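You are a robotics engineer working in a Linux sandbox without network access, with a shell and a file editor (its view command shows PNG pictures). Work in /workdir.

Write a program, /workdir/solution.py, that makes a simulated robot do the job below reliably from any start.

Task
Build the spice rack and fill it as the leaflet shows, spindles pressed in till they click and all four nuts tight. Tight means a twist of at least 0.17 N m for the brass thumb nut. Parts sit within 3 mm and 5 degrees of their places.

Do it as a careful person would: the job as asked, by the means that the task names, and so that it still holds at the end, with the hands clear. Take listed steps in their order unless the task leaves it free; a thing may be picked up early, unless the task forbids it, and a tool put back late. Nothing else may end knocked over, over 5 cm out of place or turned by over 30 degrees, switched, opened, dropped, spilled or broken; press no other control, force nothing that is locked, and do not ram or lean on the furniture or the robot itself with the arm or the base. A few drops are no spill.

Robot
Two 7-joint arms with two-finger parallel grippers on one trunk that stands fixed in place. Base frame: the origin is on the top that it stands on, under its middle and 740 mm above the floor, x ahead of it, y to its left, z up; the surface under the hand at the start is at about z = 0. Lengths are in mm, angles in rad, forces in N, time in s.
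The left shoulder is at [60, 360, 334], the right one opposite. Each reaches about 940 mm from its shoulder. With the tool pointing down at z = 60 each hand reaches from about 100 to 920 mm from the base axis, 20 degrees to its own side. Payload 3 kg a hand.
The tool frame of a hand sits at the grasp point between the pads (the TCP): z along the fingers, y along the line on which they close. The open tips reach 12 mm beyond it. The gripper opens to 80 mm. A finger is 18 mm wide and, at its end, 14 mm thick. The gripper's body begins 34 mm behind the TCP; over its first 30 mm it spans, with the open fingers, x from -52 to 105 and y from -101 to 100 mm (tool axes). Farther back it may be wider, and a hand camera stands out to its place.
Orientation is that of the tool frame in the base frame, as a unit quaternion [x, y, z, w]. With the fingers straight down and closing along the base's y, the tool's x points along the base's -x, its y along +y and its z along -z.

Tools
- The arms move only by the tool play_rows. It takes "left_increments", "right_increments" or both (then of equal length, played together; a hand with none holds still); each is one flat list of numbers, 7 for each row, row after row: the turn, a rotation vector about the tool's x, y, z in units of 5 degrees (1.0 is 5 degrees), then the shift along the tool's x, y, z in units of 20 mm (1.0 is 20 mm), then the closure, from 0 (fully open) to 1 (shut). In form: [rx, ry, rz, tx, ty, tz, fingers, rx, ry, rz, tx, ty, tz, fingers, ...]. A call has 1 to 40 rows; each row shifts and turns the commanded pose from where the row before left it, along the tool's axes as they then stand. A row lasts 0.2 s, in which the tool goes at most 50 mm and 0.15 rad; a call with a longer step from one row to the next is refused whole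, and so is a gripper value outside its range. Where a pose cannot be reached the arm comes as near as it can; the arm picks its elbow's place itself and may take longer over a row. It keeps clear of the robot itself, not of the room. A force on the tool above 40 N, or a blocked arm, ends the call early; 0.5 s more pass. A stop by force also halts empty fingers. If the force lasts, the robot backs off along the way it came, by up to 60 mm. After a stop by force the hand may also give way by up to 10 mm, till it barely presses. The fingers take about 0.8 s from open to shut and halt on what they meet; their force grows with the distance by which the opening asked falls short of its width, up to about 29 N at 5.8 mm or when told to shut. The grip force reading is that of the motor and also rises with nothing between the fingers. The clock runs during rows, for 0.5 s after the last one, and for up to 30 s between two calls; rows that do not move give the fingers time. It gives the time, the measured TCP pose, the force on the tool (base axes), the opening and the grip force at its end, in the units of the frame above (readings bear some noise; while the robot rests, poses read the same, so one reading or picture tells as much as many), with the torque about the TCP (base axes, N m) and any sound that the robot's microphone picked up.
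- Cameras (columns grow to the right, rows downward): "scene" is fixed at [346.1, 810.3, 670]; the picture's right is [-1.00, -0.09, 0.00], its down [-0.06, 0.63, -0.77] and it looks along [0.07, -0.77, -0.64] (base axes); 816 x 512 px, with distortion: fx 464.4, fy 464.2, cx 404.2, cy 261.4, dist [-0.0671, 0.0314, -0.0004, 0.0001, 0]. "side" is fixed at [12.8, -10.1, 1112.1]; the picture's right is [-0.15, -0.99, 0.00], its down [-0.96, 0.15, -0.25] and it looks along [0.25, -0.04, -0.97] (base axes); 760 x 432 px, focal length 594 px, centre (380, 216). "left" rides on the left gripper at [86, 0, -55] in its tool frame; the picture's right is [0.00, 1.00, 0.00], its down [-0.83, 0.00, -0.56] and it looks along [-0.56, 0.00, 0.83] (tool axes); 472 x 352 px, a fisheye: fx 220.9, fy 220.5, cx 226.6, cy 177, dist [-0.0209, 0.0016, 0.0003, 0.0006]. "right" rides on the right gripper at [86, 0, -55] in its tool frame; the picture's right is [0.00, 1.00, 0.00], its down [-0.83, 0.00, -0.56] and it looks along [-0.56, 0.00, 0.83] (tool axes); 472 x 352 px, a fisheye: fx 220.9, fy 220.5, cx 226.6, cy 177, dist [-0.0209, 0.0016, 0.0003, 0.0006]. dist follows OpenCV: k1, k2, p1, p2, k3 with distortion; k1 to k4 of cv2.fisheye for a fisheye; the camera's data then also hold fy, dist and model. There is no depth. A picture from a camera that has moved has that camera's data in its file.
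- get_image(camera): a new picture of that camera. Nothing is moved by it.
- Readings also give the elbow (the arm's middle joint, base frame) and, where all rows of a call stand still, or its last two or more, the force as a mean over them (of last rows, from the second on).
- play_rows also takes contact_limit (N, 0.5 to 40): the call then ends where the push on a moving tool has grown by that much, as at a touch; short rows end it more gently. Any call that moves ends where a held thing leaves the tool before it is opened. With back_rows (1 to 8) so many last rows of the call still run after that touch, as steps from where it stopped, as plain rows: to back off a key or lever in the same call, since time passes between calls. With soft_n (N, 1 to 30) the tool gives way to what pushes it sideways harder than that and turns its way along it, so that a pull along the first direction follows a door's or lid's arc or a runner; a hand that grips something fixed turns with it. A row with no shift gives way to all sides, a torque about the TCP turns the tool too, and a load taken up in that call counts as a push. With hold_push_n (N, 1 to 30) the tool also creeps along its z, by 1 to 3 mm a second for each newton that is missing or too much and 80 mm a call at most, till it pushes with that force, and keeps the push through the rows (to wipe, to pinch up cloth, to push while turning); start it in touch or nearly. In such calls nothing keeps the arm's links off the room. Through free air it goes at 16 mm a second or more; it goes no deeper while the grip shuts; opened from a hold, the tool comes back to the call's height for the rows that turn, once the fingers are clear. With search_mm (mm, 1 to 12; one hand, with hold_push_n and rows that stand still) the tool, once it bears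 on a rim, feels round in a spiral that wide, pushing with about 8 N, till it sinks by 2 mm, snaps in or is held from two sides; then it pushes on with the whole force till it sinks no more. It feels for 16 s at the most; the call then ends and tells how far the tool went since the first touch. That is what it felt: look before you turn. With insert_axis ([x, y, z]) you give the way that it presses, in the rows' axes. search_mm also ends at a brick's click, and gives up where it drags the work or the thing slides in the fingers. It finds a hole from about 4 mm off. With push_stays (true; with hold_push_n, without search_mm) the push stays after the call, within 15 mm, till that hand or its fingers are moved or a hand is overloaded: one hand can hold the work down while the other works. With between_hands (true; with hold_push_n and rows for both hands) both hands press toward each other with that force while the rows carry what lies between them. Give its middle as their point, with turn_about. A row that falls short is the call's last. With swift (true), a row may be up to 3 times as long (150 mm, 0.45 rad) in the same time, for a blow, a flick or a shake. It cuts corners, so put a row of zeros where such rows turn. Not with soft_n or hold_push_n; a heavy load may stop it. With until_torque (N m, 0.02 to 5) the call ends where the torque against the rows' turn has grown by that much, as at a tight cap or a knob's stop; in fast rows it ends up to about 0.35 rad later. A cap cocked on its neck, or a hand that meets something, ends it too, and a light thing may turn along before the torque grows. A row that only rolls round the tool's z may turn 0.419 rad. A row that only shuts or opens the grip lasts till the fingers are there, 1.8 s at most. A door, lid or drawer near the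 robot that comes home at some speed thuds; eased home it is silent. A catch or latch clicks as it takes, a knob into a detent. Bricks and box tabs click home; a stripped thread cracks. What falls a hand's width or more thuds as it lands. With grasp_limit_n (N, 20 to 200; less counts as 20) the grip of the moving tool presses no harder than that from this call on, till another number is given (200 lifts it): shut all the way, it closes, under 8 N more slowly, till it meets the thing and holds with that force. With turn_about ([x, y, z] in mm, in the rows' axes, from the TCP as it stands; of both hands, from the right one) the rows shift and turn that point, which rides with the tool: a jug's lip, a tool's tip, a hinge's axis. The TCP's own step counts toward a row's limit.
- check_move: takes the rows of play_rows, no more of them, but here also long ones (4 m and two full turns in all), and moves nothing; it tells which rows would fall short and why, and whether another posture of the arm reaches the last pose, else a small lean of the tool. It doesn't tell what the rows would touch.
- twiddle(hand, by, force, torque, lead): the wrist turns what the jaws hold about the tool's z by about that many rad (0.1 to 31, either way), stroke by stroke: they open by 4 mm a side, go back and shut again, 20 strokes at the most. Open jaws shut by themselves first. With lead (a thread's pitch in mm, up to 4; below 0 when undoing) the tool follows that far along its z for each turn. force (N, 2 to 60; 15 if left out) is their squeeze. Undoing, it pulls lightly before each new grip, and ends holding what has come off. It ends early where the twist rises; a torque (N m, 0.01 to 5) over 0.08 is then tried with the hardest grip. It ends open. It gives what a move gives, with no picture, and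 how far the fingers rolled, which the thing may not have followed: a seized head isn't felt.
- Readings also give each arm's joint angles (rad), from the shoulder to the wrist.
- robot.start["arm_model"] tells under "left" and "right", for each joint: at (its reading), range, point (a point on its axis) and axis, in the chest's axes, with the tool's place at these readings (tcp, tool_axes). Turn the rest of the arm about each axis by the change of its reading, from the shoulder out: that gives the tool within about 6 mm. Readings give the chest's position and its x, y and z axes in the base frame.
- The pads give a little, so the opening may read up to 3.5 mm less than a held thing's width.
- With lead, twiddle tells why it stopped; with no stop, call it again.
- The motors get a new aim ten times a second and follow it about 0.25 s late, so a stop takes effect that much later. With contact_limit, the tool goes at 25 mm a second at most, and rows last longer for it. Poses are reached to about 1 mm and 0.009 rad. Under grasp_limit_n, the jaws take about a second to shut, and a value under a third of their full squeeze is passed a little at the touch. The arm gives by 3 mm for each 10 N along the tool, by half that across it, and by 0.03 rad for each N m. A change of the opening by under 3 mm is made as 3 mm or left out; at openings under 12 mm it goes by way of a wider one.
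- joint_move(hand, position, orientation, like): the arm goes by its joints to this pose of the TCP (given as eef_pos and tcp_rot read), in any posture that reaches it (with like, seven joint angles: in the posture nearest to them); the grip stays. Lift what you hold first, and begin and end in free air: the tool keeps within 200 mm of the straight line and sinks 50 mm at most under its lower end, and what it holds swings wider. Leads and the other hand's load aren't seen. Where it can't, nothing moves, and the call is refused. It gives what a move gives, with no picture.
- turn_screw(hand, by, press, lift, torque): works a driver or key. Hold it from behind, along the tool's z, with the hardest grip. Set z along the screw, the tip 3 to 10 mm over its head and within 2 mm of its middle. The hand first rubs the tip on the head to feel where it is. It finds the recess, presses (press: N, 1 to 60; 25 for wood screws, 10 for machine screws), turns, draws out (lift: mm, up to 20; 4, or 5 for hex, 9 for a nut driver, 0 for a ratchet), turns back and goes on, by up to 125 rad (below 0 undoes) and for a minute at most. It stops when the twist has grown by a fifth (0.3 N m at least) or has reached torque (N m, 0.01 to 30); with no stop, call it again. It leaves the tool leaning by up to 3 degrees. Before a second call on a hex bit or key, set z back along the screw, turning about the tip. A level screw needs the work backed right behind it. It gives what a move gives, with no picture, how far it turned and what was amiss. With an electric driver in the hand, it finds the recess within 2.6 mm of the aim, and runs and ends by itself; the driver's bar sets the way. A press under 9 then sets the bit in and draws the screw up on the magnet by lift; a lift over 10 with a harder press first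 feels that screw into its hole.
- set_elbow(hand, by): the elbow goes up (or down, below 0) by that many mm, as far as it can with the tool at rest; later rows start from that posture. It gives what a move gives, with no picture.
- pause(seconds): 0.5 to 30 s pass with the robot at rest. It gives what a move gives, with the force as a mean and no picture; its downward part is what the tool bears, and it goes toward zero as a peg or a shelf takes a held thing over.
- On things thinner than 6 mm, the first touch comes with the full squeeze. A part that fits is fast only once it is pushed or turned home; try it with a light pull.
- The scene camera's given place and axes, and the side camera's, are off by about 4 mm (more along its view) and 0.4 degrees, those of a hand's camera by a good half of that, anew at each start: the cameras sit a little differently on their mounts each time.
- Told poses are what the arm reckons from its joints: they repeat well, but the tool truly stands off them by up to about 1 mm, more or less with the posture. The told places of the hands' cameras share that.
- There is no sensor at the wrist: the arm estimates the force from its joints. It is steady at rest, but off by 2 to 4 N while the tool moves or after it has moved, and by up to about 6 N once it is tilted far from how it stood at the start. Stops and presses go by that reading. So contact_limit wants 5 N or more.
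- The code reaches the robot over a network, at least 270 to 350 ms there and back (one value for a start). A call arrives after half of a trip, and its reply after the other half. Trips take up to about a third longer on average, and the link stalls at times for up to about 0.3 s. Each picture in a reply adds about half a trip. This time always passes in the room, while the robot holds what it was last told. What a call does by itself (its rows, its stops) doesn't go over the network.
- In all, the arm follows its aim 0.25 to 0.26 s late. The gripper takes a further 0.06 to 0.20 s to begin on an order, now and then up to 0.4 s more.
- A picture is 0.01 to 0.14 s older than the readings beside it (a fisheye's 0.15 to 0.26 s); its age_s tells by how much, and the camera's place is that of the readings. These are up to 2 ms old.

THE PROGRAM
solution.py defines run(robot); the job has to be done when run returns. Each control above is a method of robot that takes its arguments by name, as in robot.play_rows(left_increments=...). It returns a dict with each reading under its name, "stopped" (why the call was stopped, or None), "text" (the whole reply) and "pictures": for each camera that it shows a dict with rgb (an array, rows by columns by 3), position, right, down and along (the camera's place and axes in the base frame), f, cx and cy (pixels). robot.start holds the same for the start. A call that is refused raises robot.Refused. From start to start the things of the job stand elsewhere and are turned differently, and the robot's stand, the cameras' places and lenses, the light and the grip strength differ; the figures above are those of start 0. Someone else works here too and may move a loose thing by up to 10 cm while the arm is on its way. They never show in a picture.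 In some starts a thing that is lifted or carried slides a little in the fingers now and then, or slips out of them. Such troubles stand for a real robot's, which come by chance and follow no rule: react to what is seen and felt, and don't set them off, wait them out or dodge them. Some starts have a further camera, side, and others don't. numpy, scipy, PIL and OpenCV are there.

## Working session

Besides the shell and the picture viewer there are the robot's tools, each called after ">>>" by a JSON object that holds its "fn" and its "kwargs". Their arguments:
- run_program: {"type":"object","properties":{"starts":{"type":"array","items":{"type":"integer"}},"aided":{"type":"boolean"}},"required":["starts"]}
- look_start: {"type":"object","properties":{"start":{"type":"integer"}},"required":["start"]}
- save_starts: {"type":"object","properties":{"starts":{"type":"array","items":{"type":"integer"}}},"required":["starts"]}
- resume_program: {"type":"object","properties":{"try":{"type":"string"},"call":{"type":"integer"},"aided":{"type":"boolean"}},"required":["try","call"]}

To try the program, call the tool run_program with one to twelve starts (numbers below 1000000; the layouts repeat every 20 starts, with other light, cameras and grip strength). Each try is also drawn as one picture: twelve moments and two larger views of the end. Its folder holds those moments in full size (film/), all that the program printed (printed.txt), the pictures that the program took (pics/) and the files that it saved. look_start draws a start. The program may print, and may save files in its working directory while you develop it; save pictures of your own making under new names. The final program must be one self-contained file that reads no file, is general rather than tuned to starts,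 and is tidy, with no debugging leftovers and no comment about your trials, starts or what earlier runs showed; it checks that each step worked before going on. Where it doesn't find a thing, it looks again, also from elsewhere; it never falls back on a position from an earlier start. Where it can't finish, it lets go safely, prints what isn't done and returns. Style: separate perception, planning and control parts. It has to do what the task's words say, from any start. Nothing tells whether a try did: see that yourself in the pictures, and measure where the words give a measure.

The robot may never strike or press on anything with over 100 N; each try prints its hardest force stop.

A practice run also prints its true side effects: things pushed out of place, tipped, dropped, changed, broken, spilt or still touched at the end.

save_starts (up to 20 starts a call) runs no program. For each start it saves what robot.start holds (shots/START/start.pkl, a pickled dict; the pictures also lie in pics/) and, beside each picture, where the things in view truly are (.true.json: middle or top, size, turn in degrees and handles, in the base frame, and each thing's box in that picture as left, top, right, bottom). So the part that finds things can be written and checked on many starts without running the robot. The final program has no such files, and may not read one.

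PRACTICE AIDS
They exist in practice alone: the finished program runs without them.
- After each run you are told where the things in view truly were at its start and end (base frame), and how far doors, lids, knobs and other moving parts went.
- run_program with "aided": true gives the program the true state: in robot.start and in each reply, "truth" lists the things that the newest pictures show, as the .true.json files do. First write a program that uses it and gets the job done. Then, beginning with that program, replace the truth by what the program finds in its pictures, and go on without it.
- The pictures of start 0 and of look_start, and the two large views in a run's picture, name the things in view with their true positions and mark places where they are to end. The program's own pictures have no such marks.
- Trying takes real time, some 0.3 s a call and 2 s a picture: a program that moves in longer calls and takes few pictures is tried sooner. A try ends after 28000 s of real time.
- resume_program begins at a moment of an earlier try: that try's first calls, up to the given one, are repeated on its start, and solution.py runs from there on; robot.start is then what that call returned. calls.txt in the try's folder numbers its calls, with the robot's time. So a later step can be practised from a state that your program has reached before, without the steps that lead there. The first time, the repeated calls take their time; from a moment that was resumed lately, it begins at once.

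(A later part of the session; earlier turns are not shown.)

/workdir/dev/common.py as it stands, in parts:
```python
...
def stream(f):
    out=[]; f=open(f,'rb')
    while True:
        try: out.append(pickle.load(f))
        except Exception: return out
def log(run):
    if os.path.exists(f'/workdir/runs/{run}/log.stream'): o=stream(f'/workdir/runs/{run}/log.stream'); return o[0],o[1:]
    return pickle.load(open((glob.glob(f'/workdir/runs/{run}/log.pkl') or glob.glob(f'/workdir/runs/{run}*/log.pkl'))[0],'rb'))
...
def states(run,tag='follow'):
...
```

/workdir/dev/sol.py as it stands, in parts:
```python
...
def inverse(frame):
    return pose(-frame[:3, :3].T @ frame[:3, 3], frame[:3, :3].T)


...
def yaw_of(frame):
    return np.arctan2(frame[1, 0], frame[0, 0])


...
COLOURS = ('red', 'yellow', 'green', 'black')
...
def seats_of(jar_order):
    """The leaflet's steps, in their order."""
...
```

```bash
cd /workdir/dev; cat > u11.py <<'E'
from common import *
import sol,sys,time,glob
from sol import *
sol.note=lambda *a:None
seats=seats_of(COLOURS)
for d in sorted(glob.glob('/workdir/runs/034*')+glob.glob('/workdir/runs/030*')+glob.glob('/workdir/runs/031*')+glob.glob('/workdir/runs/032*')):
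    if not os.path.exists(d+'/states.stream'): continue
    R=[r for r in stream(d+'/states.stream') if r[1]=='follow']; F={}
    for r in R:
        sh=[x[1] for x in r[4] if x[0]=='shelf']
        if not sh: continue
        n=sum(x[0]=='nut' and x[4] for x in r[4]); 
        key=n if any(x[0]=='bored rail' and x[4] for x in r[4]) else -1
        if key==4 and any('jar' in x[0] and x[4] for x in r[4]): key=5
        F[key]=sh[0]
    if all(i in F for i in range(5)):
        print(d[-12:],np.round(F[0][:2,3]),round(np.degrees(yaw_of(F[0]))),' | '.join('%s %4.1f'%(np.round((F[i+1]@s.place)[:2,3]-(F[i]@s.place)[:2,3]).astype(int),np.degrees(yaw_of(inverse(F[i])@F[i+1]))) for i,s in enumerate(seats[8:12])), 'last stud moved',int(np.linalg.norm((F[3]@seats[11].place)[:2,3]-(F[0]@seats[11].place)[:2,3])))
E
OMP_NUM_THREADS=1 python u11.py; grep -n "nut" ../runs/034_start125/notes.txt | head -70 | cut -c1-170
```

```text
030_start103 [317.  32.] 97 [-2 -3] -0.7 | [-1  3] -1.1 | [-6 -7]  1.0 | [-1 -1] -0.4 last stud moved 10
030_start106 [353. 148.] 99 [2 4] -7.5 | [-1 -3] -1.7 | [0 1] -0.6 | [0 0]  0.1 last stud moved 33
/030_start93 [ 310. -142.] 161 [2 0]  0.4 | [ -2 -11] -3.4 | [4 7] -6.8 | [1 0]  0.8 last stud moved 32
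/030_start94 [279.  78.] -89 [-1  0]  0.3 | [7 1] -2.3 | [-1  0]  0.0 | [ 2 -2] -0.9 last stud moved 4
/030_start95 [314.  43.] -84 [ 0 -1] -1.0 | [1 0] -0.3 | [-4  3] -1.4 | [0 0] -0.0 last stud moved 7
/030_start96 [ 358. -102.] 88 [2 0] -2.7 | [-1  1] -0.6 | [ 3 -1] -1.1 | [-2  0] -0.0 last stud moved 13
/030_start97 [302. -94.] 93 [ 1 -1] -0.5 | [-5  0] -1.4 | [ 2 -1]  0.1 | [0 0] -0.0 last stud moved 4
/030_start98 [ 461. -319.] 15 [ 0 -1] -3.9 | [0 1]  0.1 | [-1 -6] -1.2 | [ 1 11] -2.8 last stud moved 16
/030_start99 [324. 128.] -88 [-4 -4] -2.8 | [0 2] -1.2 | [-2  4] -2.4 | [1 0] -0.3 last stud moved 18
034_start122 [340. 177.] -165 [ 1 -1] -8.1 | [-1  0] -0.9 | [ 3 -2]  0.2 | [-3  5]  0.9 last stud moved 39
034_start123 [295.  18.] 98 [2 1]  0.6 | [-7 -3] -2.6 | [0 2] -0.2 | [-1  0]  0.1 last stud moved 4
034_start124 [304. -97.] -98 [1 1]  0.3 | [14  3] -2.7 | [-2  0] -0.3 | [10 -5] -2.4 last stud moved 11
034_start126 [353. 147.] 99 [-2 -1] -1.6 | [1 4]  0.1 | [-1  0] -0.4 | [ 0 -1]  0.0 last stud moved 11
034_start127 [280. 101.] -92 [ 0 -2] -0.4 | [1 1] -1.0 | [-1  2] -0.4 | [0 0] -0.0 last stud moved 3
034_start128 [ 339. -120.] -82 [-1  1] -0.8 | [0 2] -0.6 | [-1  1] -0.4 | [0 0] -0.1 last stud moved 4
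034_start129 [319. -63.] -98 [0 5] -0.5 | [ 2 -1] -0.1 | [-5  3] -1.2 | [ 8 -2] -2.4 last stud moved 6
034_start130 [ 318. -179.] 154 [0 1]  0.5 | [ -2 -12] -4.4 | [2 5] -4.3 | [-1  1] -0.3 last stud moved 24
034_start131 [279.  82.] -65 [-3  0] -2.0 | [4 1]  4.0 | [-3 -3]  5.1 | [ 0 -2] -0.7 last stud moved 20
034_start132 [292.  39.] -90 [0 0] -0.1 | [8 2] -1.9 | [-10   0] -4.1 | [-1  0]  0.4 last stud moved 17
034_start133 [ 310. -138.] 160 [0 4] -5.5 | [0 0]  0.0 | [0 3] -1.0 | [-7 -3] -3.1 last stud moved 22
29:[48 85s]   spot nut 0 0.98 0.99 [327.  96.]
30:[48 85s]   spot nut 0 0.97 1.00 [ 427. -167.]
31:[48 85s]   spot nut 0 0.96 1.00 [369.  42.]
32:[48 85s]   spot nut 0 0.97 1.00 [ 427. -167.]
33:[48 85s]   spot nut 0 0.96 1.00 [369.  42.]
34:[48 85s]   spot nut 0 0.96 1.00 [ 64. 111.]
35:[48 85s]   spot nut 0 0.96 1.00 [369.  42.]
36:[48 85s]   spot nut 0 0.96 1.00 [ 64. 111.]
37:[48 85s]   spot nut 0 0.96 1.00 [ 64. 111.]
138:[246 522s] nut by left cost 0.1 stance 0 tilt 0.0>0.0 x 0
139:[255 541s]   spot nut 0 1.00 0.81 [369.  42.]
140:[255 541s]   spot nut 0 0.99 0.81 [369.  42.]
151:[273 634s]   nut 16.0 [-0.4  2.   0.7]
153:[275 696s]   nut 16.0 [0.6 1.7 0.9]
155:[277 724s]   nut 5.3 [ 1.1  1.2 -0.3]
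157:[280 740s] nut by left cost 0.2 stance 0 tilt 0.0>0.0 x 0
158:[287 754s]   spot nut 0 1.00 0.78 [326.  97.]
159:[287 754s]   spot nut 0 1.00 0.78 [326.  97.]
174:[309 846s]   nut 16.0 [0.  3.  0.1]
176:[311 907s]   nut 15.9 [ 0.6  2.7 -0.7]
178:[313 944s]   nut 5.7 [0.  2.2 1. ]
180:[316 959s] nut by right cost 2.1 stance 0 tilt 0.0>0.0 x 0
181:[328 981s]   spot nut 0 0.99 0.96 [ 64. 112.]
182:[328 981s]   spot nut 0 0.99 0.96 [ 64. 112.]
191:[346 1075s]   nut 16.0 [ 0.8 -0.4  0.1]
193:[348 1137s]   nut 16.0 [ 1.4 -1.4  0.2]
195:[350 1174s]   nut 5.9 [ 0.6 -0.7  0. ]
197:[353 1189s] nut by left cost 6.7 stance 0 tilt 0.6>0.6 x 0
198:[364 1218s]   spot nut 0 0.99 0.95 [ 428. -166.]
199:[364 1218s]   spot nut 0 0.98 0.95 [ 428. -166.]
205:[380 1248s] nut by left cost 5.8 stance 0 tilt 0.6>0.6 x 0 to [300. 100.]
211:[403 1294s] nut by left cost 6.0 stance 0 tilt 0.6>0.6 x 0
212:[410 1314s]   spot nut 0 1.00 0.87 [301. 101.]
213:[410 1314s]   spot nut 0 1.00 0.87 [301. 101.]
219:[426 1343s] nut by left cost 5.8 stance 0 tilt 0.6>0.6 x 0 to [300. 100.]
227:[449 1391s] nut by left cost 6.0 stance 0 tilt 0.6>0.6 x 0
228:[456 1414s]   spot nut 0 1.00 0.94 [301. 100.]
229:[456 1414s]   spot nut 0 1.00 0.93 [301. 100.]
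235:[472 1443s] nut by left cost 5.8 stance 0 tilt 0.6>0.6 x 0 to [300. 100.]
242:[495 1489s] nut by left cost 6.0 stance 0 tilt 0.6>0.6 x 0
243:[502 1511s]   spot nut 0 1.00 0.92 [300. 100.]
244:[502 1511s]   spot nut 0 1.00 0.91 [300. 101.]
250:[518 1540s] nut by left cost 5.8 stance 0 tilt 0.6>0.6 x 0 to [300. 100.]
257:[541 1586s] nut by left cost 6.1 stance 0 tilt 0.6>0.6 x 0
258:[548 1608s]   spot nut 0 1.00 0.69 [300. 101.]
259:[548 1608s]   spot nut 0 1.00 0.71 [300. 101.]
268:[566 1656s] nut by left cost 5.8 stance 0 tilt 0.6>0.6 x 0 to [300. 100.]
275:[589 1702s] nut by left cost 6.0 stance 0 tilt 0.6>0.6 x 0
276:[596 1723s]   spot nut 0 1.00 0.88 [300. 101.]
277:[596 1723s]   spot nut 0 1.00 0.88 [300. 101.]
284:[613 1755s] nut by left cost 5.9 stance 0 tilt 0.6>0.6 x 0 to [300. 100.]
291:[636 1803s] nut by left cost 6.1 stance 0 tilt 0.6>0.6 x 0
292:[643 1826s]   spot nut 0 1.00 0.87 [300. 100.]
293:[643 1826s]   spot nut 0 1.00 0.87 [300. 101.]
299:[659 1858s] nut by left cost 5.9 stance 0 tilt 0.6>0.6 x 0 to [300. 100.]
305:[681 1905s] nut by left cost 6.1 stance 0 tilt 0.6>0.6 x 0
306:[688 1930s]   spot nut 0 1.00 0.91 [300. 101.]
307:[688 1930s]   spot nut 0 1.00 0.94 [300. 101.]
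313:[704 1961s] nut by left cost 5.9 stance 0 tilt 0.6>0.6 x 0 to [300. 100.]
320:[718 1992s] nut by left cost 6.1 stance 0 tilt 0.6>0.6 x 0 to [300. 100.]
325:[726 2012s] SETBACK the jaws did not close on the nut
326:[788 2111s] SETBACK not found: nut
327:[852 2217s] SETBACK not found: nut
```

```bash
cd /workdir/dev; cat moved.py | head -30; cat > u12.py <<'E'
from common import *
import sol,sys,time,glob
from sol import *
for d in sorted(glob.glob('/workdir/runs/0[23]*')):
    if not os.path.exists(d+'/states.stream'): continue
    R=[r for r in stream(d+'/states.stream') if r[1]!='load']; out=[]
    for a,b in zip(R,R[1:]):
        if len(a[4])!=len(b[4]) : continue
        for x,y in zip(a[4],b[4]):
            if x[0]==y[0] and x[2] is None and y[2] is None and not x[3] and not y[3]:
                dd=np.linalg.norm(x[1][:2,3]-y[1][:2,3])
                if dd>25 and [t[0] for t in a[4]]==[t[0] for t in b[4]]: out.append(f'{x[0]}@{b[0]}:{dd:.0f}')
    if out: print(d[14:],' '.join(out)[:200])
E
OMP_NUM_THREADS=1 python u12.py
```

```text
from common import *
import sys
for run in sys.argv[1:]:
    st,it=log(run); known=[]; rd=dict(st); near={}
    for c,(n,k,r) in enumerate(it,1):
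        if isinstance(r,str): continue
        rd.update(r)
        for t in r.get('truth') or []:
            if t['foot_top_z'][0]>17 or t['name'] in('gallery spindle','back board'): continue
            p=np.array(t['centre']); same=[x for x in known if x[0]==t['name']]
            d=[np.linalg.norm(p-x[1]) for x in same]
            if not d or min(d)>12:
                if d and c>45 and min(d)<130 and min(np.linalg.norm(np.array(rd[h+'_eef_pos'])[:2]-p[:2]) for h in('left','right'))>0: print(run[-2:],c,t['name'],same[int(np.argmin(d))][1],'->',p,t['tilt'],end=' | ')
                known.append((t['name'],p))
    print()
020_start25 end board@236:28
022_start26 black jar@135:127 black jar@139:50 black jar@188:81
022_start31 black jar@168:33
025_start15 grooved rail@238:68
025_start19 grooved rail@218:66
025_start42 shelf@345:36 shelf@497:53
025_start43 shelf@246:56 shelf@309:66 nut@648:27
027_start48 spindle@180:69
027_start50 spindle@154:69 spindle@162:69 spindle@211:77
027_start51 nut@507:406
027_start52 nut@338:71
028_start56 back board@242:140 spindle@498:53 yellow jar@1060:61 shelf@1082:52
028_start60 yellow jar@840:177
028_start71 yellow jar@805:28
029_start80 green jar@589:161
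029_start83 nut@84:156 nut@84:293 nut@84:121
029_start85 nut@402:59
030_start106 nut@271:62 black jar@369:38
030_start96 black jar@592:57
030_start98 end board@281:70
031_start100 spindle@454:63
031_start112 spindle@536:69 spindle@591:63
031_start115 spindle@570:66
032_start100 spindle@482:339 spindle@865:67
032_start105 spindle@1284:68 spindle@1350:421
032_start107 spindle@226:382 spindle@242:69
032_start108 spindle@381:67
032_start112 spindle@1054:68
032_start115 spindle@390:72 spindle@455:130 spindle@804:62
032_start117 spindle@280:64 spindle@344:654 spindle@354:68
032_start118 spindle@460:70 spindle@503:87 spindle@588:69 spindle@643:93
033_start105 spindle@155:69 spindle@995:63
033_start107 spindle@675:69
033_start112 spindle@189:66
033_start115 spindle@234:65 spindle@463:69
033_start118 spindle@293:55 spindle@545:377 spindle@870:136 spindle@892:68
033_start121 spindle@318:67 spindle@338:62 spindle@726:67
034_start123 nut@84:32
034_start130 black jar@437:33
```

```bash
cd /workdir; cat src/c2_search.py
```

```text
# ======================================================================================================
# Perception: searching the table
# ======================================================================================================

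CELL = 4.0
WHOLE_TABLE = ((-90, 690), (-780, 780))


class Search:
    """Maps of where some views show things standing on the table, with what is known already left out.

    A spot lies under a thing only if the whole column over it has the thing's colour, so that even a
    single view gives a footprint.
    """

    def __init__(self, views, fixed, area=WHOLE_TABLE):
        self.views = views
        self.grid = np.stack(np.meshgrid(*(np.arange(*span, CELL) for span in area)), -1)
        self.sight = {view: view.sight(view.hand(4.0) + fixed, view.limbs) for view in views}
        self.unexplained = {view: np.ones_like(self.sight[view], bool) for view in views}
        self.rays, self.images = {}, {}

    def leave_out(self, solids):
        for view in self.views:
            sight = view.sight(solids)
            self.sight[view] = np.minimum(self.sight[view], sight)
            self.unexplained[view] &= sight == FAR

    def _slice(self, view, z, colour):
        """For the grid at a height: whether the view can tell, the colour's likeness and the table's."""
        if (view, z) not in self.rays:
            points = np.dstack([self.grid, np.full(self.grid.shape[:2], z)])
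            pixels = np.clip(np.round(view.pixels(points)), 0, view.lens.size - 1)
            self.rays[view, z] = ((pixels[..., 1] * view.lens.size[0] + pixels[..., 0]).astype(np.int32),
                                  np.linalg.norm(points - view.eye, axis=-1).astype(np.int16))
        for name in (colour, 'table'):
            if (view, name) not in self.images:
                self.images[view, name] = view.likeness(name)
        pixels, distances = self.rays[view, z]
        seen = self.sight[view].take(pixels) > distances
        if colour == 'warm':
            seen &= self.unexplained[view].take(pixels)
        return seen, self.images[view, colour].take(pixels), seen * self.images[view, 'table'].take(pixels)

    def footprints(self, colour, low, high):
        """Near 1 where the colour fills the heights from low to high, near -1 on bare table."""
        heights = sorted({round(z) for z in np.linspace(low, high, 2 + int((high - low) / 25))})
        total, weight = 0.0, 0.03
        for view in self.views:
            seen, like, bare = zip(*(self._slice(view, z, colour) for z in heights))
            seen, like, bare = np.min(seen, 0), np.min(like, 0), np.max(bare, 0)
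            nearness = np.float32(300) / self.rays[view, heights[0]][1]
            nearness *= nearness * nearness
            total = total + nearness * (seen * like - bare)
            weight = weight + nearness * np.maximum(seen, bare)
        return (total / weight).astype(np.float32)

    def peaks(self, scores, count, spacing):
        """The indices of the highest scores that lie at least the spacing apart."""
        scores, found = scores.copy(), []
        for _ in range(count):
            found.append(np.unravel_index(scores.argmax(), scores.shape))
            scores[np.linalg.norm(self.grid - self.grid[found[-1]], axis=-1) < spacing] = -np.inf
        return found

    def candidates(self, shape, count, widest_yaw, before=None):
        """The likeliest poses of a shape on the table, each with a score up to 1; last comes the pose that it had before."""
        bulk = [solid for solid in shape if solid.extent[0] * solid.extent[1] > 70] or shape[:1]
        solids = [solid for solid in bulk if solid.colour]
        spans = [s.frame[2, 3] + (s.half[0] * np.array([0.2, 0.6]) if s.is_round and not is_upright(s.frame)
                                  else (s.extent[2] - 2) * np.array([-1, 1])) for s in solids]
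        maps = [self.footprints(solid.colour, *span) for solid, span in zip(solids, spans)]
        ground = self.footprints(solids[0].colour, 2, np.max(spans))
        reach = max(np.linalg.norm(solid.frame[:2, 3]) + np.linalg.norm(solid.extent[:2]) for solid in bulk)
        steps = CELL * np.arange(-int(reach / CELL) - 5, int(reach / CELL) + 6)
        spots = np.stack([*np.meshgrid(steps, steps), np.zeros((len(steps),) * 2)], -1)
        turns = 0 if all(s.is_round and is_upright(s.frame) for s in solids) else int(widest_yaw * (reach + 13) / 7)
        yaws = (0 if before is None else yaw_of(before)) + np.arange(-turns, max(turns, 1)) * widest_yaw / max(turns, 1)

        def mean_over(area, values):
            return cv2.filter2D(values, -1, (area / area.sum()).astype(np.float32), borderType=cv2.BORDER_CONSTANT)

        scores = []
        for yaw in yaws:
            turned = carry(turn(z=-yaw), spots)
            distances = {solid: solid.distance(turned + (0, 0, solid.frame[2, 3])) for solid in bulk}
            cores = [distances[solid] < -min(4, 0.4 * solid.extent[:2].min()) for solid in solids]
            inside = np.average([mean_over(*pair) for pair in zip(cores, maps)], 0, [core.sum() ** 0.5 for core in cores])
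            around = -mean_over(np.abs(np.min(list(distances.values()), 0) - 8) < 5, ground)
            scores.append(np.minimum(inside, (inside + 2 * around) / 3))
        best, which = np.max(scores, 0), np.argmax(scores, 0)
        offers = [(best[i], on_table(*self.grid[i], yaws[which[i]])) for i in self.peaks(best, count, 20)]
        if before is not None:
            offers.append((scores[turns].flat[np.linalg.norm(self.grid - before[:2, 3], axis=-1).argmin()], before))
        return offers

    def _jar_pattern(self, colour, frames):
        """How plainly the views show a lying jar at each of the frames: its lid's colour, and its label's dark edges."""
        angles = np.linspace(-1.2, 1.2, 5)
        normals = np.column_stack([-np.cos(angles), np.sin(angles), 0 * angles])
        lid_edge_label = np.array([(79.5, 88.5), (25.5, 53.5), (31, 48)])
        rings = 22 * normals + np.multiply.outer(lid_edge_label, (0, 0, 1))[:, :, None]
        points = np.einsum('fij,kraj->kfrai', frames[:, :3, :3], rings) + frames[:, None, None, :3, 3]
        normals = (normals @ frames[:, :3, :3].transpose(0, 2, 1))[:, None]
        total, weight = np.zeros((2, len(frames), 2)), 0.3
        for view in self.views:
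            if view.shows(points[0, 0, 0, 2], -30):
                ranges, pixels = np.linalg.norm(view.eye - points, axis=-1), view.pixels(points)
                seen = (sample(self.sight[view], pixels) > ranges) & (((view.eye - points) * normals).sum(-1) > 0.2 * ranges)
                seen = np.array([seen[0], seen[1] & seen[2]]) * (300 / ranges[:2]) ** 3
                edge, label = sample(view.relative()[..., 2].copy(), pixels[1:])
                total += (seen * [sample(view.likeness(colour), pixels[0]), label - edge]).sum(-1)
                weight = weight + seen.sum(-1)
        return (0.7, 0.8) @ (total / weight).mean(-1)

    def lying_jars(self, colour, count):
        """The likeliest footings of a jar that lies, each with a score up to about 1."""
        lids, offers = cv2.blur(self.footprints(colour, 26, 35), (3, 3)), []
        for peak in self.peaks(lids, count, 30):
            lid = on_table(*self.grid[peak])
            for step, yaws in ((4, np.arange(-24, 24) * np.pi / 24), (1.5, np.arange(-4, 5) * 0.025)):
                near = np.array([lid @ on_table(x * step, y * step, yaw) for x in range(-3, 4) for y in range(-3, 4) for yaw in yaws])
                scores = self._jar_pattern(colour, near @ shift(-38) @ STANCES[f'{colour} jar'][ON_END])
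                lid = near[scores.argmax()]
            offers.append((scores.max(), lid @ shift(-38)))
        return sorted(offers, key=lambda offer: -offer[0])

    def diagram(self):
        """A score, the leaflet's pose, and the colours of its row of jar lids from left to right."""
        height, pitch = DIAGRAM_DISCS[0, 2], DIAGRAM_DISCS[1, 0] - DIAGRAM_DISCS[0, 0]
        maps = {colour: cv2.GaussianBlur(self.footprints(colour, height, height), (0, 0), 1.2) for colour in COLOURS}
        best = (-np.inf, None, None)
        for red, green in itertools.product(*(self.peaks(maps[colour], 8, 25) for colour in ('red', 'green'))):
            for order in itertools.permutations(COLOURS):
                step = (self.grid[green] - self.grid[red]) / (order.index('green') - order.index('red'))
                row = self.grid[red] + np.outer(np.arange(4) - order.index('red'), step)
                facing = step[0] * row[0, 1] > step[1] * row[0, 0]
                if facing and abs(np.linalg.norm(step) - pitch) < 7:
                    cells = (row - self.grid[0, 0]) / CELL
                    score = np.mean([sample(maps[colour], cell[None, None])[0, 0] for colour, cell in zip(order, cells)])
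                    if score > best[0]:
                        middle = on_table(*row.mean(0), np.arctan2(step[1], step[0]))
                        best = (score, middle @ shift(*-DIAGRAM_DISCS.mean(0)[:2]), order)
        return best


def darkness(views, frame, spots, plain_spots, others):
    """By how much some spots of a part look darker than others that pair with them, as a logarithm."""
    total, weight = 0.0, 1e-30
    points = carry(frame, [spots, plain_spots])
    for view in views:
        ranges = np.linalg.norm(points[0] - view.eye, axis=-1)
        weights = view.sees(points, others).all(0) * ((view.eye[2] - points[0, :, 2]) / ranges ** 2) ** 4
        values = np.log(sample(view.relative()[..., 0].copy(), view.pixels(points)) + 0.05)
        total, weight = total + weights @ (values[1] - values[0]), weight + weights.sum()
    return total / weight


def explained_area(views, solids, others):
    """How many pixels show wood or brass where a thing's solids would show it, less those that do not."""
    total, middle = 0.0, np.mean([solid.frame[:3, 3] for solid in solids], 0)
    for view in views:
        reach = int(90 * view.lens.focal[0] / np.linalg.norm(middle - view.eye))
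        pixels = np.round(view.pixels(middle)) + np.mgrid[-reach:reach, -reach:reach].reshape(2, -1).T
        rays = view.lens.rays(pixels) @ view.frame[:3, :3].T
        kept = np.isfinite(nearest_hit(view.eye, rays, solids)) & view.shows(view.eye + rays)
        kept[kept] = np.isinf(nearest_hit(view.eye, rays[kept], others + view.hand()))
        columns, rows = pixels[kept].astype(int).T
        total += (2 * view.likeness('warm')[rows, columns] - 1).sum()
    return total


def bare_share(views, solid, others):
    """The share of a solid's top in whose place the views show bare table."""
    spans = np.maximum(solid.half[:2] * (0.7 if solid.is_round else 1) - 4, 0)
    grid = np.meshgrid(*(np.linspace(-span, span, int(span / 6) + 2) for span in spans), solid.half[2] - 3)
    points = carry(solid.frame, np.stack(grid, -1).reshape(-1, 3))
    total, weight = 0.0, 0.2
    for view in views:
        seen = view.sees(points, others) * np.minimum(250 / np.linalg.norm(points - view.eye, axis=1), 1) ** 3
        if seen.any():
            total += (seen * sample(view.likeness('table'), view.pixels(points)[None])[0]).mean()
            weight += seen.mean()
    return total / weight


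def loose_spindle(views, support, others):
    """A score and the pose on a support at which the views most plainly show a spindle, standing or lying.

    Wood on wood shows as a band that is lighter or warmer than both of its flanks. A band that recurs at
    the pitch of the pockets counts as the support's own.
    """
    slab, pitch = support.shape[0], 20
    step = (POCKET_X[1] - POCKET_X[0]) / pitch
    spots = np.stack(np.meshgrid(*(np.arange(-half, half, step) for half in slab.half[:2]), slab.half[2]), -1) + slab.frame[:3, 3]
    frames = [np.eye(4)] + [turn(z=yaw) @ STANCES['spindle'][ON_END] for yaw in np.arange(24) * np.pi / 24]
    total, weight = np.zeros((2, len(frames), *spots.shape[:2]))
    for view in views:
        red, _, blue = cv2.split(np.log(view.relative()))
        free = (view.sight(view.hand(4.0) + others, view.limbs) == FAR).astype(np.float32)
        for index, frame in enumerate(frames):
            points = carry(support.frame, spots + carry(frame, [(0, 0, z) for z in range(13, 56, 7)]))
            across, pixels = np.cross(unit(points - view.eye), (support.frame @ frame)[:3, 2]), view.pixels(points)
            band, flanks = pixels + np.multiply.outer([(-3, 3), (-9, 9)], view.pixels(points + unit(across)) - pixels)
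            rise = sum(np.maximum(sample(image, band) - sample(image, flanks), 0) for image in (red, red - blue))
            share = sample(free, flanks).min(0) * np.linalg.norm(across, axis=-1)
            total[index] += (share * np.minimum(rise.min(0), 0.4)).sum(-1)
            weight[index] += share.sum(-1)
    scores = total / (weight + 5)
    beside = np.pad(scores[1:], ((0, 0), (0, 0), (pitch, pitch)))
    scores[1:] -= 0.5 * np.maximum(beside[..., :-2 * pitch], beside[..., 2 * pitch:])
    index, row, column = np.unravel_index(scores.argmax(), scores.shape)
    return scores.max(), shift(*spots[row, column, 0]) @ frames[index]


class Bench:
    """What is believed about the things on the table, kept up to date from views."""

    def __init__(self, fixed):
        self.fixed, self.jar_order = fixed, None
        self.leaflet, self.shelf, self.holder = Thing('leaflet'), Thing('shelf'), Thing('holder')
        self.landmarks = [self.leaflet, *(Thing(f'{colour} jar') for colour in COLOURS), self.shelf]
        self.things = [*self.landmarks, self.holder, Thing('back board', shift(z=16), self.holder),
                       *(Thing('spindle', shift(x, 48, 6), self.holder) for x in (-50, 0, 50)),
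                       *map(Thing, ['grooved rail', 'bored rail'] + 2 * ['end board'] + 4 * ['nut'])]

    def of(self, kind):
        return [thing for thing in self.things if thing.kind == kind]

    def missing(self):
        return [thing for thing in self.things if thing.missing]

    def loose(self):
        """The parts that stand on the table by themselves."""
        return [thing for thing in self.things if thing.support is None and not thing.missing
                and thing not in (self.leaflet, self.shelf, self.holder)]

    def solids(self, *without):
        """The solids of all things in known places, but for some things and what they support."""
        return [solid for thing in self.things if not thing.root.missing and thing not in without
                and thing.root not in without for solid in thing.solids()]

    def outline(self, thing, frame):
        """The shape of a thing together with what it supports, and with the marks that tell it when it lies."""
        marks = [] if is_upright(frame) else STRIPES.get(thing.kind, [])
        return thing.shape + marks + [s.moved(part.place) for part in self.things if part.support is thing for s in part.shape]

    def fit(self, thing, frame, views, reaches=(8, 4, 2, 2), **options):
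        freedom = STANDING_ROUND if thing.shape[0].is_round and is_upright(frame) else STANDING
        return Fit(self.outline(thing, frame), frame, views, self.fixed + self.solids(thing), freedom, reaches, **options)

    def refine(self, things, views, least_share=0.5):
        for thing in things:
            fit = self.fit(thing, thing.frame, views, (3, 2))
            if fit.share > least_share and fit.count > 15:
                thing.place = fit.frame

    def calibrate(self, views):
        """Corrects the seat of one hand's camera, and the shelf's place, from views all round the shelf."""
        lens = views[0].lens
        fit = self.fit(self.shelf, self.shelf.frame, views, (10, 6, 3, 2, 2), calibrate=True)
        note(f'calibrated {np.round(fit.values[6:], 1)} {fit.share:.2f}', 2)
        lens.is_calibrated = fit.share > 0.5
        if lens.is_calibrated:
            self.shelf.place = fit.frame
        else:
            lens.error = np.eye(4)

    def bareness(self, thing, views):
        return bare_share(views, thing.solids()[0], self.fixed + self.solids(thing))

    def take_stock(self, views, wanted):
        """Searches the whole table for those of the wanted things that are missing, or are not in their places."""
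        for thing in self.loose():
            thing.missing = thing in wanted and self.bareness(thing, views) > 0.6
        search = Search(views, self.fixed)
        search.leave_out(self.solids())
        for thing in [thing for thing in wanted if thing.missing]:
            thing.fallen = thing.place is not None and len(STANCES[thing.kind]) > 1
            if thing is self.leaflet:
                score, frame, self.jar_order = search.diagram()
                note(f'leaflet {score:.2f} {self.jar_order}', 2)
                if score > 0.45:
                    thing.place, thing.missing = self.fit(thing, frame, views).frame, False
            else:
                self._spot(thing, search, (4, 2, 2))
            if not thing.missing:
                search.leave_out([s for part in self.things if part.root is thing for s in part.solids()])

    def _spot(self, thing, search, reaches):
        """Takes the best of the places and stances that a search offers for a thing, if it is good enough."""
        before, was, found = None, UPRIGHT, []
        if thing.place is not None:
            before, was = thing.footing, thing.stance
        least_share = 0.3 if all(view.lens.is_calibrated for view in search.views) else 0.05
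        widest_yaw = np.pi if thing is self.holder and before is None else np.pi / 2
        for index in range(len(STANCES[thing.kind])) if thing.fallen else [was]:
            stance = STANCES[thing.kind][index]
            if thing.kind in JARS and index != UPRIGHT:
                offers = search.lying_jars(thing.shape[0].colour, 3)
            else:
                offers = search.candidates([s.moved(stance) for s in self.outline(thing, stance)], 3, widest_yaw, before)
            for score, frame in offers:
                if score > max(0.35, offers[0][0] - 0.15) or frame is before and score > 0:
                    fit = self.fit(thing, frame @ stance, search.views, reaches)
                    merit = score + 0.6 * fit.share + 0.15 * (frame is before and index == was)
                    note(f'  spot {thing.kind} {index} {score:.2f} {fit.share:.2f} {np.round(fit.frame[:2, 3])}', 3)
                    if merit > 0.75 and (fit.share > least_share or fit.count < 15 or thing.kind in JARS and index != UPRIGHT):
                        found.append((merit, fit.frame))
        rivals = [frame for _, frame in found] + ([thing.place] if was != UPRIGHT else [])
        if found:
            thing.place, thing.missing = max(found, key=lambda pair: pair[0])[1], False
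        if found and thing.fallen and thing.kind not in JARS:
            middle, others = thing.solids()[0].frame[:3, 3], self.fixed + self.solids(thing)
            rivals = [frame for frame in rivals if np.linalg.norm(thing.shape[0].moved(frame).frame[:3, 3] - middle) < 30]
            areas = [explained_area(search.views, [s.moved(frame) for s in thing.shape], others) for frame in rivals]
            note(f'  areas {[(Thing(thing.kind, f).stance, int(np.degrees(yaw_of(Thing(thing.kind, f).footing))), int(a)) for f, a in zip(rivals, areas)]}', 3)
            thing.place = rivals[np.argmax(areas)]

    def spot_on_supports(self, spindle, views_of):
        """Takes the likeliest place for a missing spindle that the close views of each support offer."""
        best = 0.15
        for support, views in views_of.items():
            others = [solid for thing in self.things if not thing.root.missing for solid in thing.solids()[thing is support:]]
            score, place = loose_spindle(views, support, self.fixed + others)
            note(f'  loose on {support.kind} {score:.2f} {np.round(place[:3, 3])} {np.round(place[:3, 2], 2)}', 2)
            if score > best:
                best, spindle.place, spindle.support, spindle.missing, spindle.fallen = score, place, support, False, True

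    def tell_apart(self, shelf_views, views):
        """Settles on which side of the shelf the groove lies, and which rail is the bored one."""
        side = [(x, STUD_Y, SHELF_TOP) for x in (-100, -84, -28, 28, 84, 100)]
        groove = darkness(shelf_views, self.shelf.frame, side, np.multiply(side, (1, -1, 1)), self.fixed + self.solids(self.shelf))
        if groove < 0:
            self.shelf.place = self.shelf.place @ turn(z=np.pi)
        rails = sorted(self.of('grooved rail') + self.of('bored rail'), key=lambda rail: self.holes(rail, views))
        rails[0].kind, rails[1].kind = 'grooved rail', 'bored rail'
        note(f'groove {groove:.2f} holes {np.round([self.holes(r, views) for r in rails], 2)}', 2)

    def holes(self, rail, views):
        """How plainly a rail shows the three holes of the bored one."""
        spots = [(x, 0, 10) for x in SPINDLE_X]
        return darkness(views, rail.frame, spots, np.add(spots, (20, 0, 0)), self.fixed + self.solids(rail))

    def examine(self, thing, views):
        """Settles from close by what the look at the whole left open about a part that is to be taken."""
        if thing.kind == 'back board' and thing.support is self.holder:
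            fit = Fit(thing.shape, thing.frame, views, self.fixed + self.solids(thing), (6, 0.7, 0, 0, 0, 0.5), pivot=thing.frame)
            note(f'  board {np.round(fit.values[[0, 1, 5]], 1)} {fit.share:.2f}', 3)
            thing.place = inverse(self.holder.frame) @ fit.frame
        elif thing.kind == 'nut' and thing.support is None:
            turned = self.fit(thing, thing.footing @ STANCES['nut'][UPSIDE_DOWN], views).frame
            rim = [(7, 0, 0), (0, 7, 0), (-7, 0, 0), (0, -7, 0)]
            hole = darkness(views, turned, np.multiply(rim, 0.15), rim, self.fixed + self.solids(thing))
            note(f'  hole {hole:.2f}', 3)
            if hole > 0.5:
                thing.place, thing.fallen = turned, False
            elif thing.stance == UPSIDE_DOWN:
                thing.place = thing.footing

    def follow_up(self, views, target, point=None):
        """Finds the target anew near its place, and checks the things round a point; gives those that are gone."""
        bareness = {target: 1.0} if target else {}
        near = []
        for thing in self.things if point is not None else ():
            if thing.support is None and not thing.missing and thing not in (self.leaflet, target):
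                distance = thing.solids()[0].distance(point)
                share = self.bareness(thing, views) if distance < 230 else 0
                if share > 0.25:
                    bareness[thing] = share
                elif distance < 130:
                    near.append(thing)
        for thing in bareness:
            thing.missing = True
        for thing, share in bareness.items():
            reach = 130 + np.linalg.norm(thing.solids()[0].extent[:2])
            search = Search(views, self.fixed, [(middle - reach, middle + reach) for middle in thing.place[:2, 3]])
            search.leave_out(self.solids())
            stance = thing.stance
            self._spot(thing, search, (8, 4, 2, 2))
            thing.fallen &= thing.stance == stance
            thing.missing &= bool(share > 0.6)
        self.refine(near, views, 0.7)
        return [thing for thing in bareness if thing.missing]

    def place_in_hand(self, thing, views):
        """Where a held part sits in the tool frame, if it has plainly slid down or swung; else None."""
        down = -thing.place[:3, 2]
        pivot = pose(rotation=np.column_stack([np.cross((0, 1, 0), down), (0, 1, 0), down]))
        swings = 0.5 if thing.kind == 'nut' or 'jar' in thing.kind else 10
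        others = self.fixed + self.solids()
        still = Fit(thing.shape, thing.place, views, others, np.full(6, 0.02), (2,), pivot, in_hand=True)
        fit = Fit(thing.shape, thing.place, views, others, (0.5, 0.5, 8, 0.5, swings, 0.5), (14, 10, 8, 4, 4, 2, 2), pivot, in_hand=True)
        slid, swung = fit.values[2] - 1.3, fit.values[4] / 100
        note(f'  load z {slid:.1f} pitch {np.degrees(swung):.1f} {still.share:.2f}>{fit.share:.2f} n{fit.count}', 3)
        slid *= slid > (1.8 if 'rail' in thing.kind else 4.2)
        swung *= slid > 0 or abs(swung) > min(3 / thing.shape[0].half[0], 0.13)
        if fit.share > max(0.75, still.share + 0.15) and fit.count > 20 and (slid or swung):
            note('  LOAD MOVED', 2)
            return pivot @ shift(z=slid) @ turn(y=swung) @ inverse(pivot) @ thing.place
        return None

    def let_fall(self, thing, frame, support, place, seat):
        """A part that fell from the frame is expected at its last place on a support if it hung over that."""
        thing.place, thing.support, thing.seat, thing.fallen = place, support, seat, True
        if support is None or np.linalg.norm(thing.frame[:2, 3] - frame[:2, 3]) > 10:
            thing.place, thing.support, thing.seat = on_table(*frame[:2, 3], yaw_of(frame)), None, None
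            thing.missing = True
        self.things.append(thing)

    def not_there(self, thing):
        """The jaws did not get a thing: its stance is then in doubt, or, if it was already, that it is on its support."""
        if thing.support and thing.fallen:
            thing.place, thing.support, thing.seat = on_table(*thing.frame[:2, 3], yaw_of(thing.frame)), None, None
            thing.missing = True
        elif thing.support is not self.shelf:
            thing.fallen = len(STANCES[thing.kind]) > 1
```

```bash
cd /workdir; grep -v "spot\|TRUE\|load z" runs/025_start43/notes.txt | awk -F'[][ ]' '$2>=205 && $2<=312' | cut -c1-150 | head -50; grep -v "spot\|TRUE\|load z" runs/028_start56/notes.txt | awk -F'[][ ]' '$2>=1055 && $2<=1085' | cut -c1-150 | head -20
```

```text
[211 455s]   grip 21.7 miss [0.3 0.4 0.7]
[222 475s]   down [ 0.2 -0.5 -0.1]
[224 478s] end board by left cost 2.1 tilt 0.1 x 16
[232 494s]   grip 21.7 miss [0.  0.5 0.4]
[240 505s] SETBACK the way down is not as planned
[249 524s]   down [-0.  -0.5 -4.1]
[258 537s]     play_rows: stopped in row 3 (left hand): the held thing left the tool; the commanded pose is now the measured one
[258 537s] SETBACK the left hand did not get there: stopped in row 3 (left hand): the held thing left the tool; the commanded pose is now the measured
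[284 576s] end board by left cost 0.5 tilt 0.0 x 0
[295 598s]   grip 21.7 miss [0.2 0.  0.6]
[303 610s] SETBACK the way down is not as planned
[312 630s]   down [ 0.3 -0.4  0. ]
[1060 2035s]   areas [(0, 0, 1891)]
[1060 2035s]   areas [(0, 51, 253), (0, 51, 253)]
[1060 2035s] spindle by left cost 0.1 stance 0 tilt 0.0>0.0 x 0
[1070 2062s]   areas [(0, 51, 659), (0, 51, 660)]
[1072 2070s] SETBACK the fingers met something above the spindle
[1073 2072s] spindle by left cost 0.4 stance 0 tilt 0.0>0.0 x 0
[1075 2076s]     joint_move: stopped (left hand): the held thing left the tool; the commanded pose is now the measured one
[1076 2079s] SETBACK the left arm did not get there: stopped (left hand): the held thing left the tool; the commanded pose is now the measured one
[1076 2079s] spindle by left cost 0.7 stance 0 tilt 0.0>0.0 x 0
[1082 2089s]   areas [(1, -25, 749), (1, -19, 321), (2, -26, 770)]
[1082 2089s] SETBACK the way down is not as planned
[1082 2089s] spindle by left cost 7.4 stance 2 tilt 0.2>0.2 x -9 to [524. 196.]
```

```bash
cd /workdir/dev; cat > u13.py <<'E'
from common import *
import sys
for run in sys.argv[1:]:
    try: st,it=log(run)
    except Exception as e: continue
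    last=None; out=[]
    for c,(n,k,r) in enumerate(it,1):
        if isinstance(r,str): continue
        for t in r.get('truth') or []:
            if t['name']=='rack shelf board':
                p=np.array(t['centre'][:2])
                if last is not None and np.linalg.norm(p-last[0])>22: out.append(f"{last[2]}-{c}: {last[0]} {last[1]} -> {p} {t['yaw']}")
                last=(p,t['yaw'],c)
    if out: print(run,' | '.join(out))
E
python u13.py $(ls ../runs | grep "^02[2578]_\|^029"); grep -l "the way down is not" ../runs/03*/notes.txt | wc -l;  grep -B3 "the way down is not" ../runs/03[04]*/notes.txt | grep -v "load z\|grip\|--" | cut -c9-130 | head -50
```

```text
022_start20 59-60: [252. -31.] -8.0 -> [299. -28.] 28.0 | 60-61: [299. -28.] 28.0 -> [340. -20.] 60.0
022_start21 90-91: [ 237. -206.] -90.0 -> [ 274. -184.] -69.0 | 91-92: [ 274. -184.] -69.0 -> [477.  75.] -14.0 | 92-93: [477.  75.] -14.0 -> [501. 261.] 30.0
022_start22 68-69: [186.  97.] 180.0 -> [320. 141.] 150.0
022_start23 60-61: [ 364. -300.] 172.0 -> [ 443. -327.] -168.0 | 61-62: [ 443. -327.] -168.0 -> [ 504. -361.] -150.0
022_start29 56-57: [ 279. -216.] -83.0 -> [420. -80.] 0.0
022_start30 58-59: [ 243. -202.] 169.0 -> [ 339. -109.] -148.0 | 59-60: [ 339. -109.] -148.0 -> [ 360. -220.] -90.0
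022_start31 69-70: [187. 106.] -5.0 -> [379.  33.] -101.0 | 70-71: [379.  33.] -101.0 -> [ 496. -127.] 164.0 | 71-72: [ 496. -127.] 164.0 -> [ 500. -380.] 120.0
025_start14 67-68: [286. 134.] -88.0 -> [280.  80.] 1.0
025_start16 89-90: [ 189. -192.] 163.0 -> [ 279. -153.] 170.0 | 90-91: [ 279. -153.] 170.0 -> [ 360. -100.] 178.0
025_start17 86-87: [ 364. -204.] 19.0 -> [ 353. -165.] 73.0 | 87-88: [ 353. -165.] 73.0 -> [ 300. -100.] -177.0
025_start18 107-108: [242. 166.] 92.0 -> [295. 179.] 160.0
025_start41 57-58: [ 236. -205.] -90.0 -> [355. -91.] -98.0 | 58-59: [355. -91.] -98.0 -> [459. 104.] -101.0 | 59-60: [459. 104.] -101.0 -> [461. 300.] -105.0 | 61-62: [461. 300.] -105.0 -> [487. 326.] -16.0 | 62-63: [487. 326.] -16.0 -> [460. 300.] -16.0
025_start42 66-67: [186.  98.] -180.0 -> [248. 179.] 28.0 | 67-68: [248. 179.] 28.0 -> [320. 180.] -59.0 | 320-321: [317. 168.] -154.0 -> [335. 144.] -168.0 | 480-481: [338. 146.] -174.0 -> [353.  98.] 170.0 | 513-514: [353.  93.] 168.0 -> [361.  58.] 160.0
025_start43 76-77: [ 364. -299.] 173.0 -> [300.  20.] 7.0
027_start47 71-72: [270. 141.] -87.0 -> [280. 100.] -3.0
027_start48 57-58: [ 306. -142.] -97.0 -> [ 340. -120.] -171.0
027_start50 56-57: [ 244. -202.] 169.0 -> [ 273. -195.] -162.0 | 57-58: [ 273. -195.] -162.0 -> [ 320. -180.] -116.0
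027_start51 67-68: [187. 107.] -6.0 -> [299. 100.] 24.0
028_start54 109-110: [287. 133.] -88.0 -> [280.  60.] 2.0
028_start56 89-90: [ 190. -193.] 162.0 -> [ 280. -154.] 170.0 | 90-91: [ 280. -154.] 170.0 -> [ 360. -100.] 177.0 | 1035-1036: [ 360. -102.] 88.0 -> [319. -89.] 64.0
028_start57 91-92: [ 365. -204.] 19.0 -> [ 332. -155.] 11.0 | 92-93: [ 332. -155.] 11.0 -> [ 300. -100.] 4.0
028_start58 72-73: [242. 166.] 93.0 -> [267. 149.] 92.0 | 73-74: [267. 149.] 92.0 -> [450. -82.] 85.0 | 74-75: [450. -82.] 85.0 -> [ 460. -340.] 78.0 | 76-77: [ 460. -340.] 78.0 -> [ 478. -358.] 140.0 | 77-78: [ 478. -358.] 140.0 -> [ 460. -341.] 167.0
028_start69 78-79: [ 279. -217.] -83.0 -> [320. -60.] -9.0
028_start71 69-70: [186. 106.] -6.0 -> [228. 100.] 7.0 | 115-116: [242.  85.] -30.0 -> [280.  80.] -155.0
029_start81 57-58: [ 236. -205.] -90.0 -> [451.  56.] -99.0 | 58-59: [451.  56.] -99.0 -> [460. 301.] -105.0 | 60-61: [460. 301.] -105.0 -> [489. 334.] -55.0 | 61-62: [489. 334.] -55.0 -> [460. 300.] -16.0
029_start82 66-67: [187.  94.] -180.0 -> [332. 182.] 106.0
029_start83 119-120: [ 365. -299.] 172.0 -> [ 361. -157.] -94.0 | 120-121: [ 361. -157.] -94.0 -> [301.  20.] 7.0
029_start87 71-72: [268. 145.] -92.0 -> [276. 120.] -142.0 | 74-75: [281. 100.] 178.0 -> [298.  82.] -120.0 | 75-76: [298.  82.] -120.0 -> [280. 101.] -92.0
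029_start88 95-96: [ 311. -142.] -94.0 -> [400.  20.] -37.0
029_start89 88-89: [ 280. -217.] -84.0 -> [321. -60.] -9.0
029_start90 56-57: [ 243. -201.] 169.0 -> [ 272. -193.] -162.0 | 57-58: [ 272. -193.] -162.0 -> [ 320. -179.] -116.0
029_start91 69-70: [187. 107.] -6.0 -> [223. 100.] 6.0 | 70-71: [223. 100.] 6.0 -> [280.  80.] 24.0
27
030_start106/notes.txt-[267 587s]   spot nut 3 0.98 0.58 [306. 362.]
030_start106/notes.txt-[267 587s]   areas [(0, 0, 976), (1, -92, 839), (2, 75, 812), (3, -89, 866)]
030_start106/notes.txt-[267 587s]   hole -0.18
030_start106/notes.txt:[267 587s] SETBACK the way down is not as planned
030_start106/notes.txt-[406 1046s]   down [ -0.9   0.1 -48.3]
030_start106/notes.txt-[411 1054s]   TRUE held nut [-1.  -1.1  0. ] tilt 179
030_start106/notes.txt:[411 1054s] SETBACK the way down is not as planned
030_start93/notes.txt-[352 1194s]   spot shelf 0 0.69 0.34 [ 290. -141.]
030_start93/notes.txt-[352 1194s]   spot shelf 0 0.58 0.73 [ 303. -148.]
030_start93/notes.txt-[352 1194s]   TRUE shelf [ 0.6 -1.6  0.5] tilt 0 yaw 0.4
030_start93/notes.txt:[352 1194s] SETBACK the way down is not as planned
030_start96/notes.txt-[340 888s]   spot nut 0 0.97 0.84 [276. -16.]
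030_start96/notes.txt-[340 888s]   TRUE nut [ 0.2 -1.3  0.5] tilt 0
030_start96/notes.txt-[340 888s]   hole -0.09
030_start96/notes.txt:[340 888s] SETBACK the way down is not as planned
030_start96/notes.txt-[573 1851s] black jar by left cost 1.0 stance 0 tilt 0.0>0.0 x 0
030_start96/notes.txt-[582 1870s]   spot black jar 0 0.99 0.89 [180.  40.]
030_start96/notes.txt-[582 1870s]   TRUE black jar [-0.3  0.   0. ] tilt 0
030_start96/notes.txt:[582 1870s] SETBACK the way down is not as planned
030_start98/notes.txt-[516 1260s]   spot shelf 0 0.73 0.98 [ 456. -312.]
030_start98/notes.txt-[516 1260s]   spot shelf 0 0.77 0.98 [ 456. -312.]
030_start98/notes.txt-[516 1260s]   TRUE shelf [-0.   1.1  0.5] tilt 0 yaw -0.1
030_start98/notes.txt:[516 1260s] SETBACK the way down is not as planned
030_start99/notes.txt-[349 1063s]   hole -0.15
030_start99/notes.txt:[360 1084s] SETBACK the way down is not as planned
034_start122/notes.txt-[316 845s]   spot shelf 0 0.63 0.99 [349. 159.]
034_start122/notes.txt-[316 845s]   spot shelf 0 0.61 0.77 [351. 160.]
034_start122/notes.txt-[316 845s]   spot shelf 0 0.54 0.38 [350. 173.]
034_start122/notes.txt:[316 845s] SETBACK the way down is not as planned
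034_start125/notes.txt-[298 775s]   spot shelf 0 0.69 0.28 [ 297. -143.]
034_start125/notes.txt-[298 775s]   spot shelf 0 0.66 0.11 [ 313. -172.]
034_start125/notes.txt-[298 775s]   spot shelf 0 0.63 0.84 [ 296. -168.]
034_start125/notes.txt:[298 775s] SETBACK the way down is not as planned
034_start126/notes.txt-[286 754s]   hole -0.03
034_start126/notes.txt:[298 779s] SETBACK the way down is not as planned
034_start131/notes.txt-[381 1136s]   spot shelf 0 0.53 0.86 [290.  92.]
034_start131/notes.txt-[381 1136s]   spot shelf 0 0.50 0.86 [290.  92.]
034_start131/notes.txt-[381 1136s]   spot shelf 0 0.39 0.81 [290.  92.]
034_start131/notes.txt:[381 1136s] SETBACK the way down is not as planned
034_start131/notes.txt-[444 1437s]   spot shelf 0 0.73 0.69 [275.  87.]
034_start131/notes.txt-[444 1437s]   spot shelf 0 0.66 0.66 [276.  86.]
034_start131/notes.txt-[444 1437s]   spot shelf 0 0.41 0.55 [275.  87.]
034_start131/notes.txt:[444 1437s] SETBACK the way down is not as planned
034_start133/notes.txt-[303 806s]   spot shelf 0 0.64 0.37 [ 293. -139.]
034_start133/notes.txt-[303 806s]   spot shelf 0 0.63 0.53 [ 302. -143.]
034_start133/notes.txt-[303 806s]   spot shelf 0 0.51 0.13 [ 309. -143.]
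034_start133/notes.txt:[303 806s] SETBACK the way down is not as planned
```

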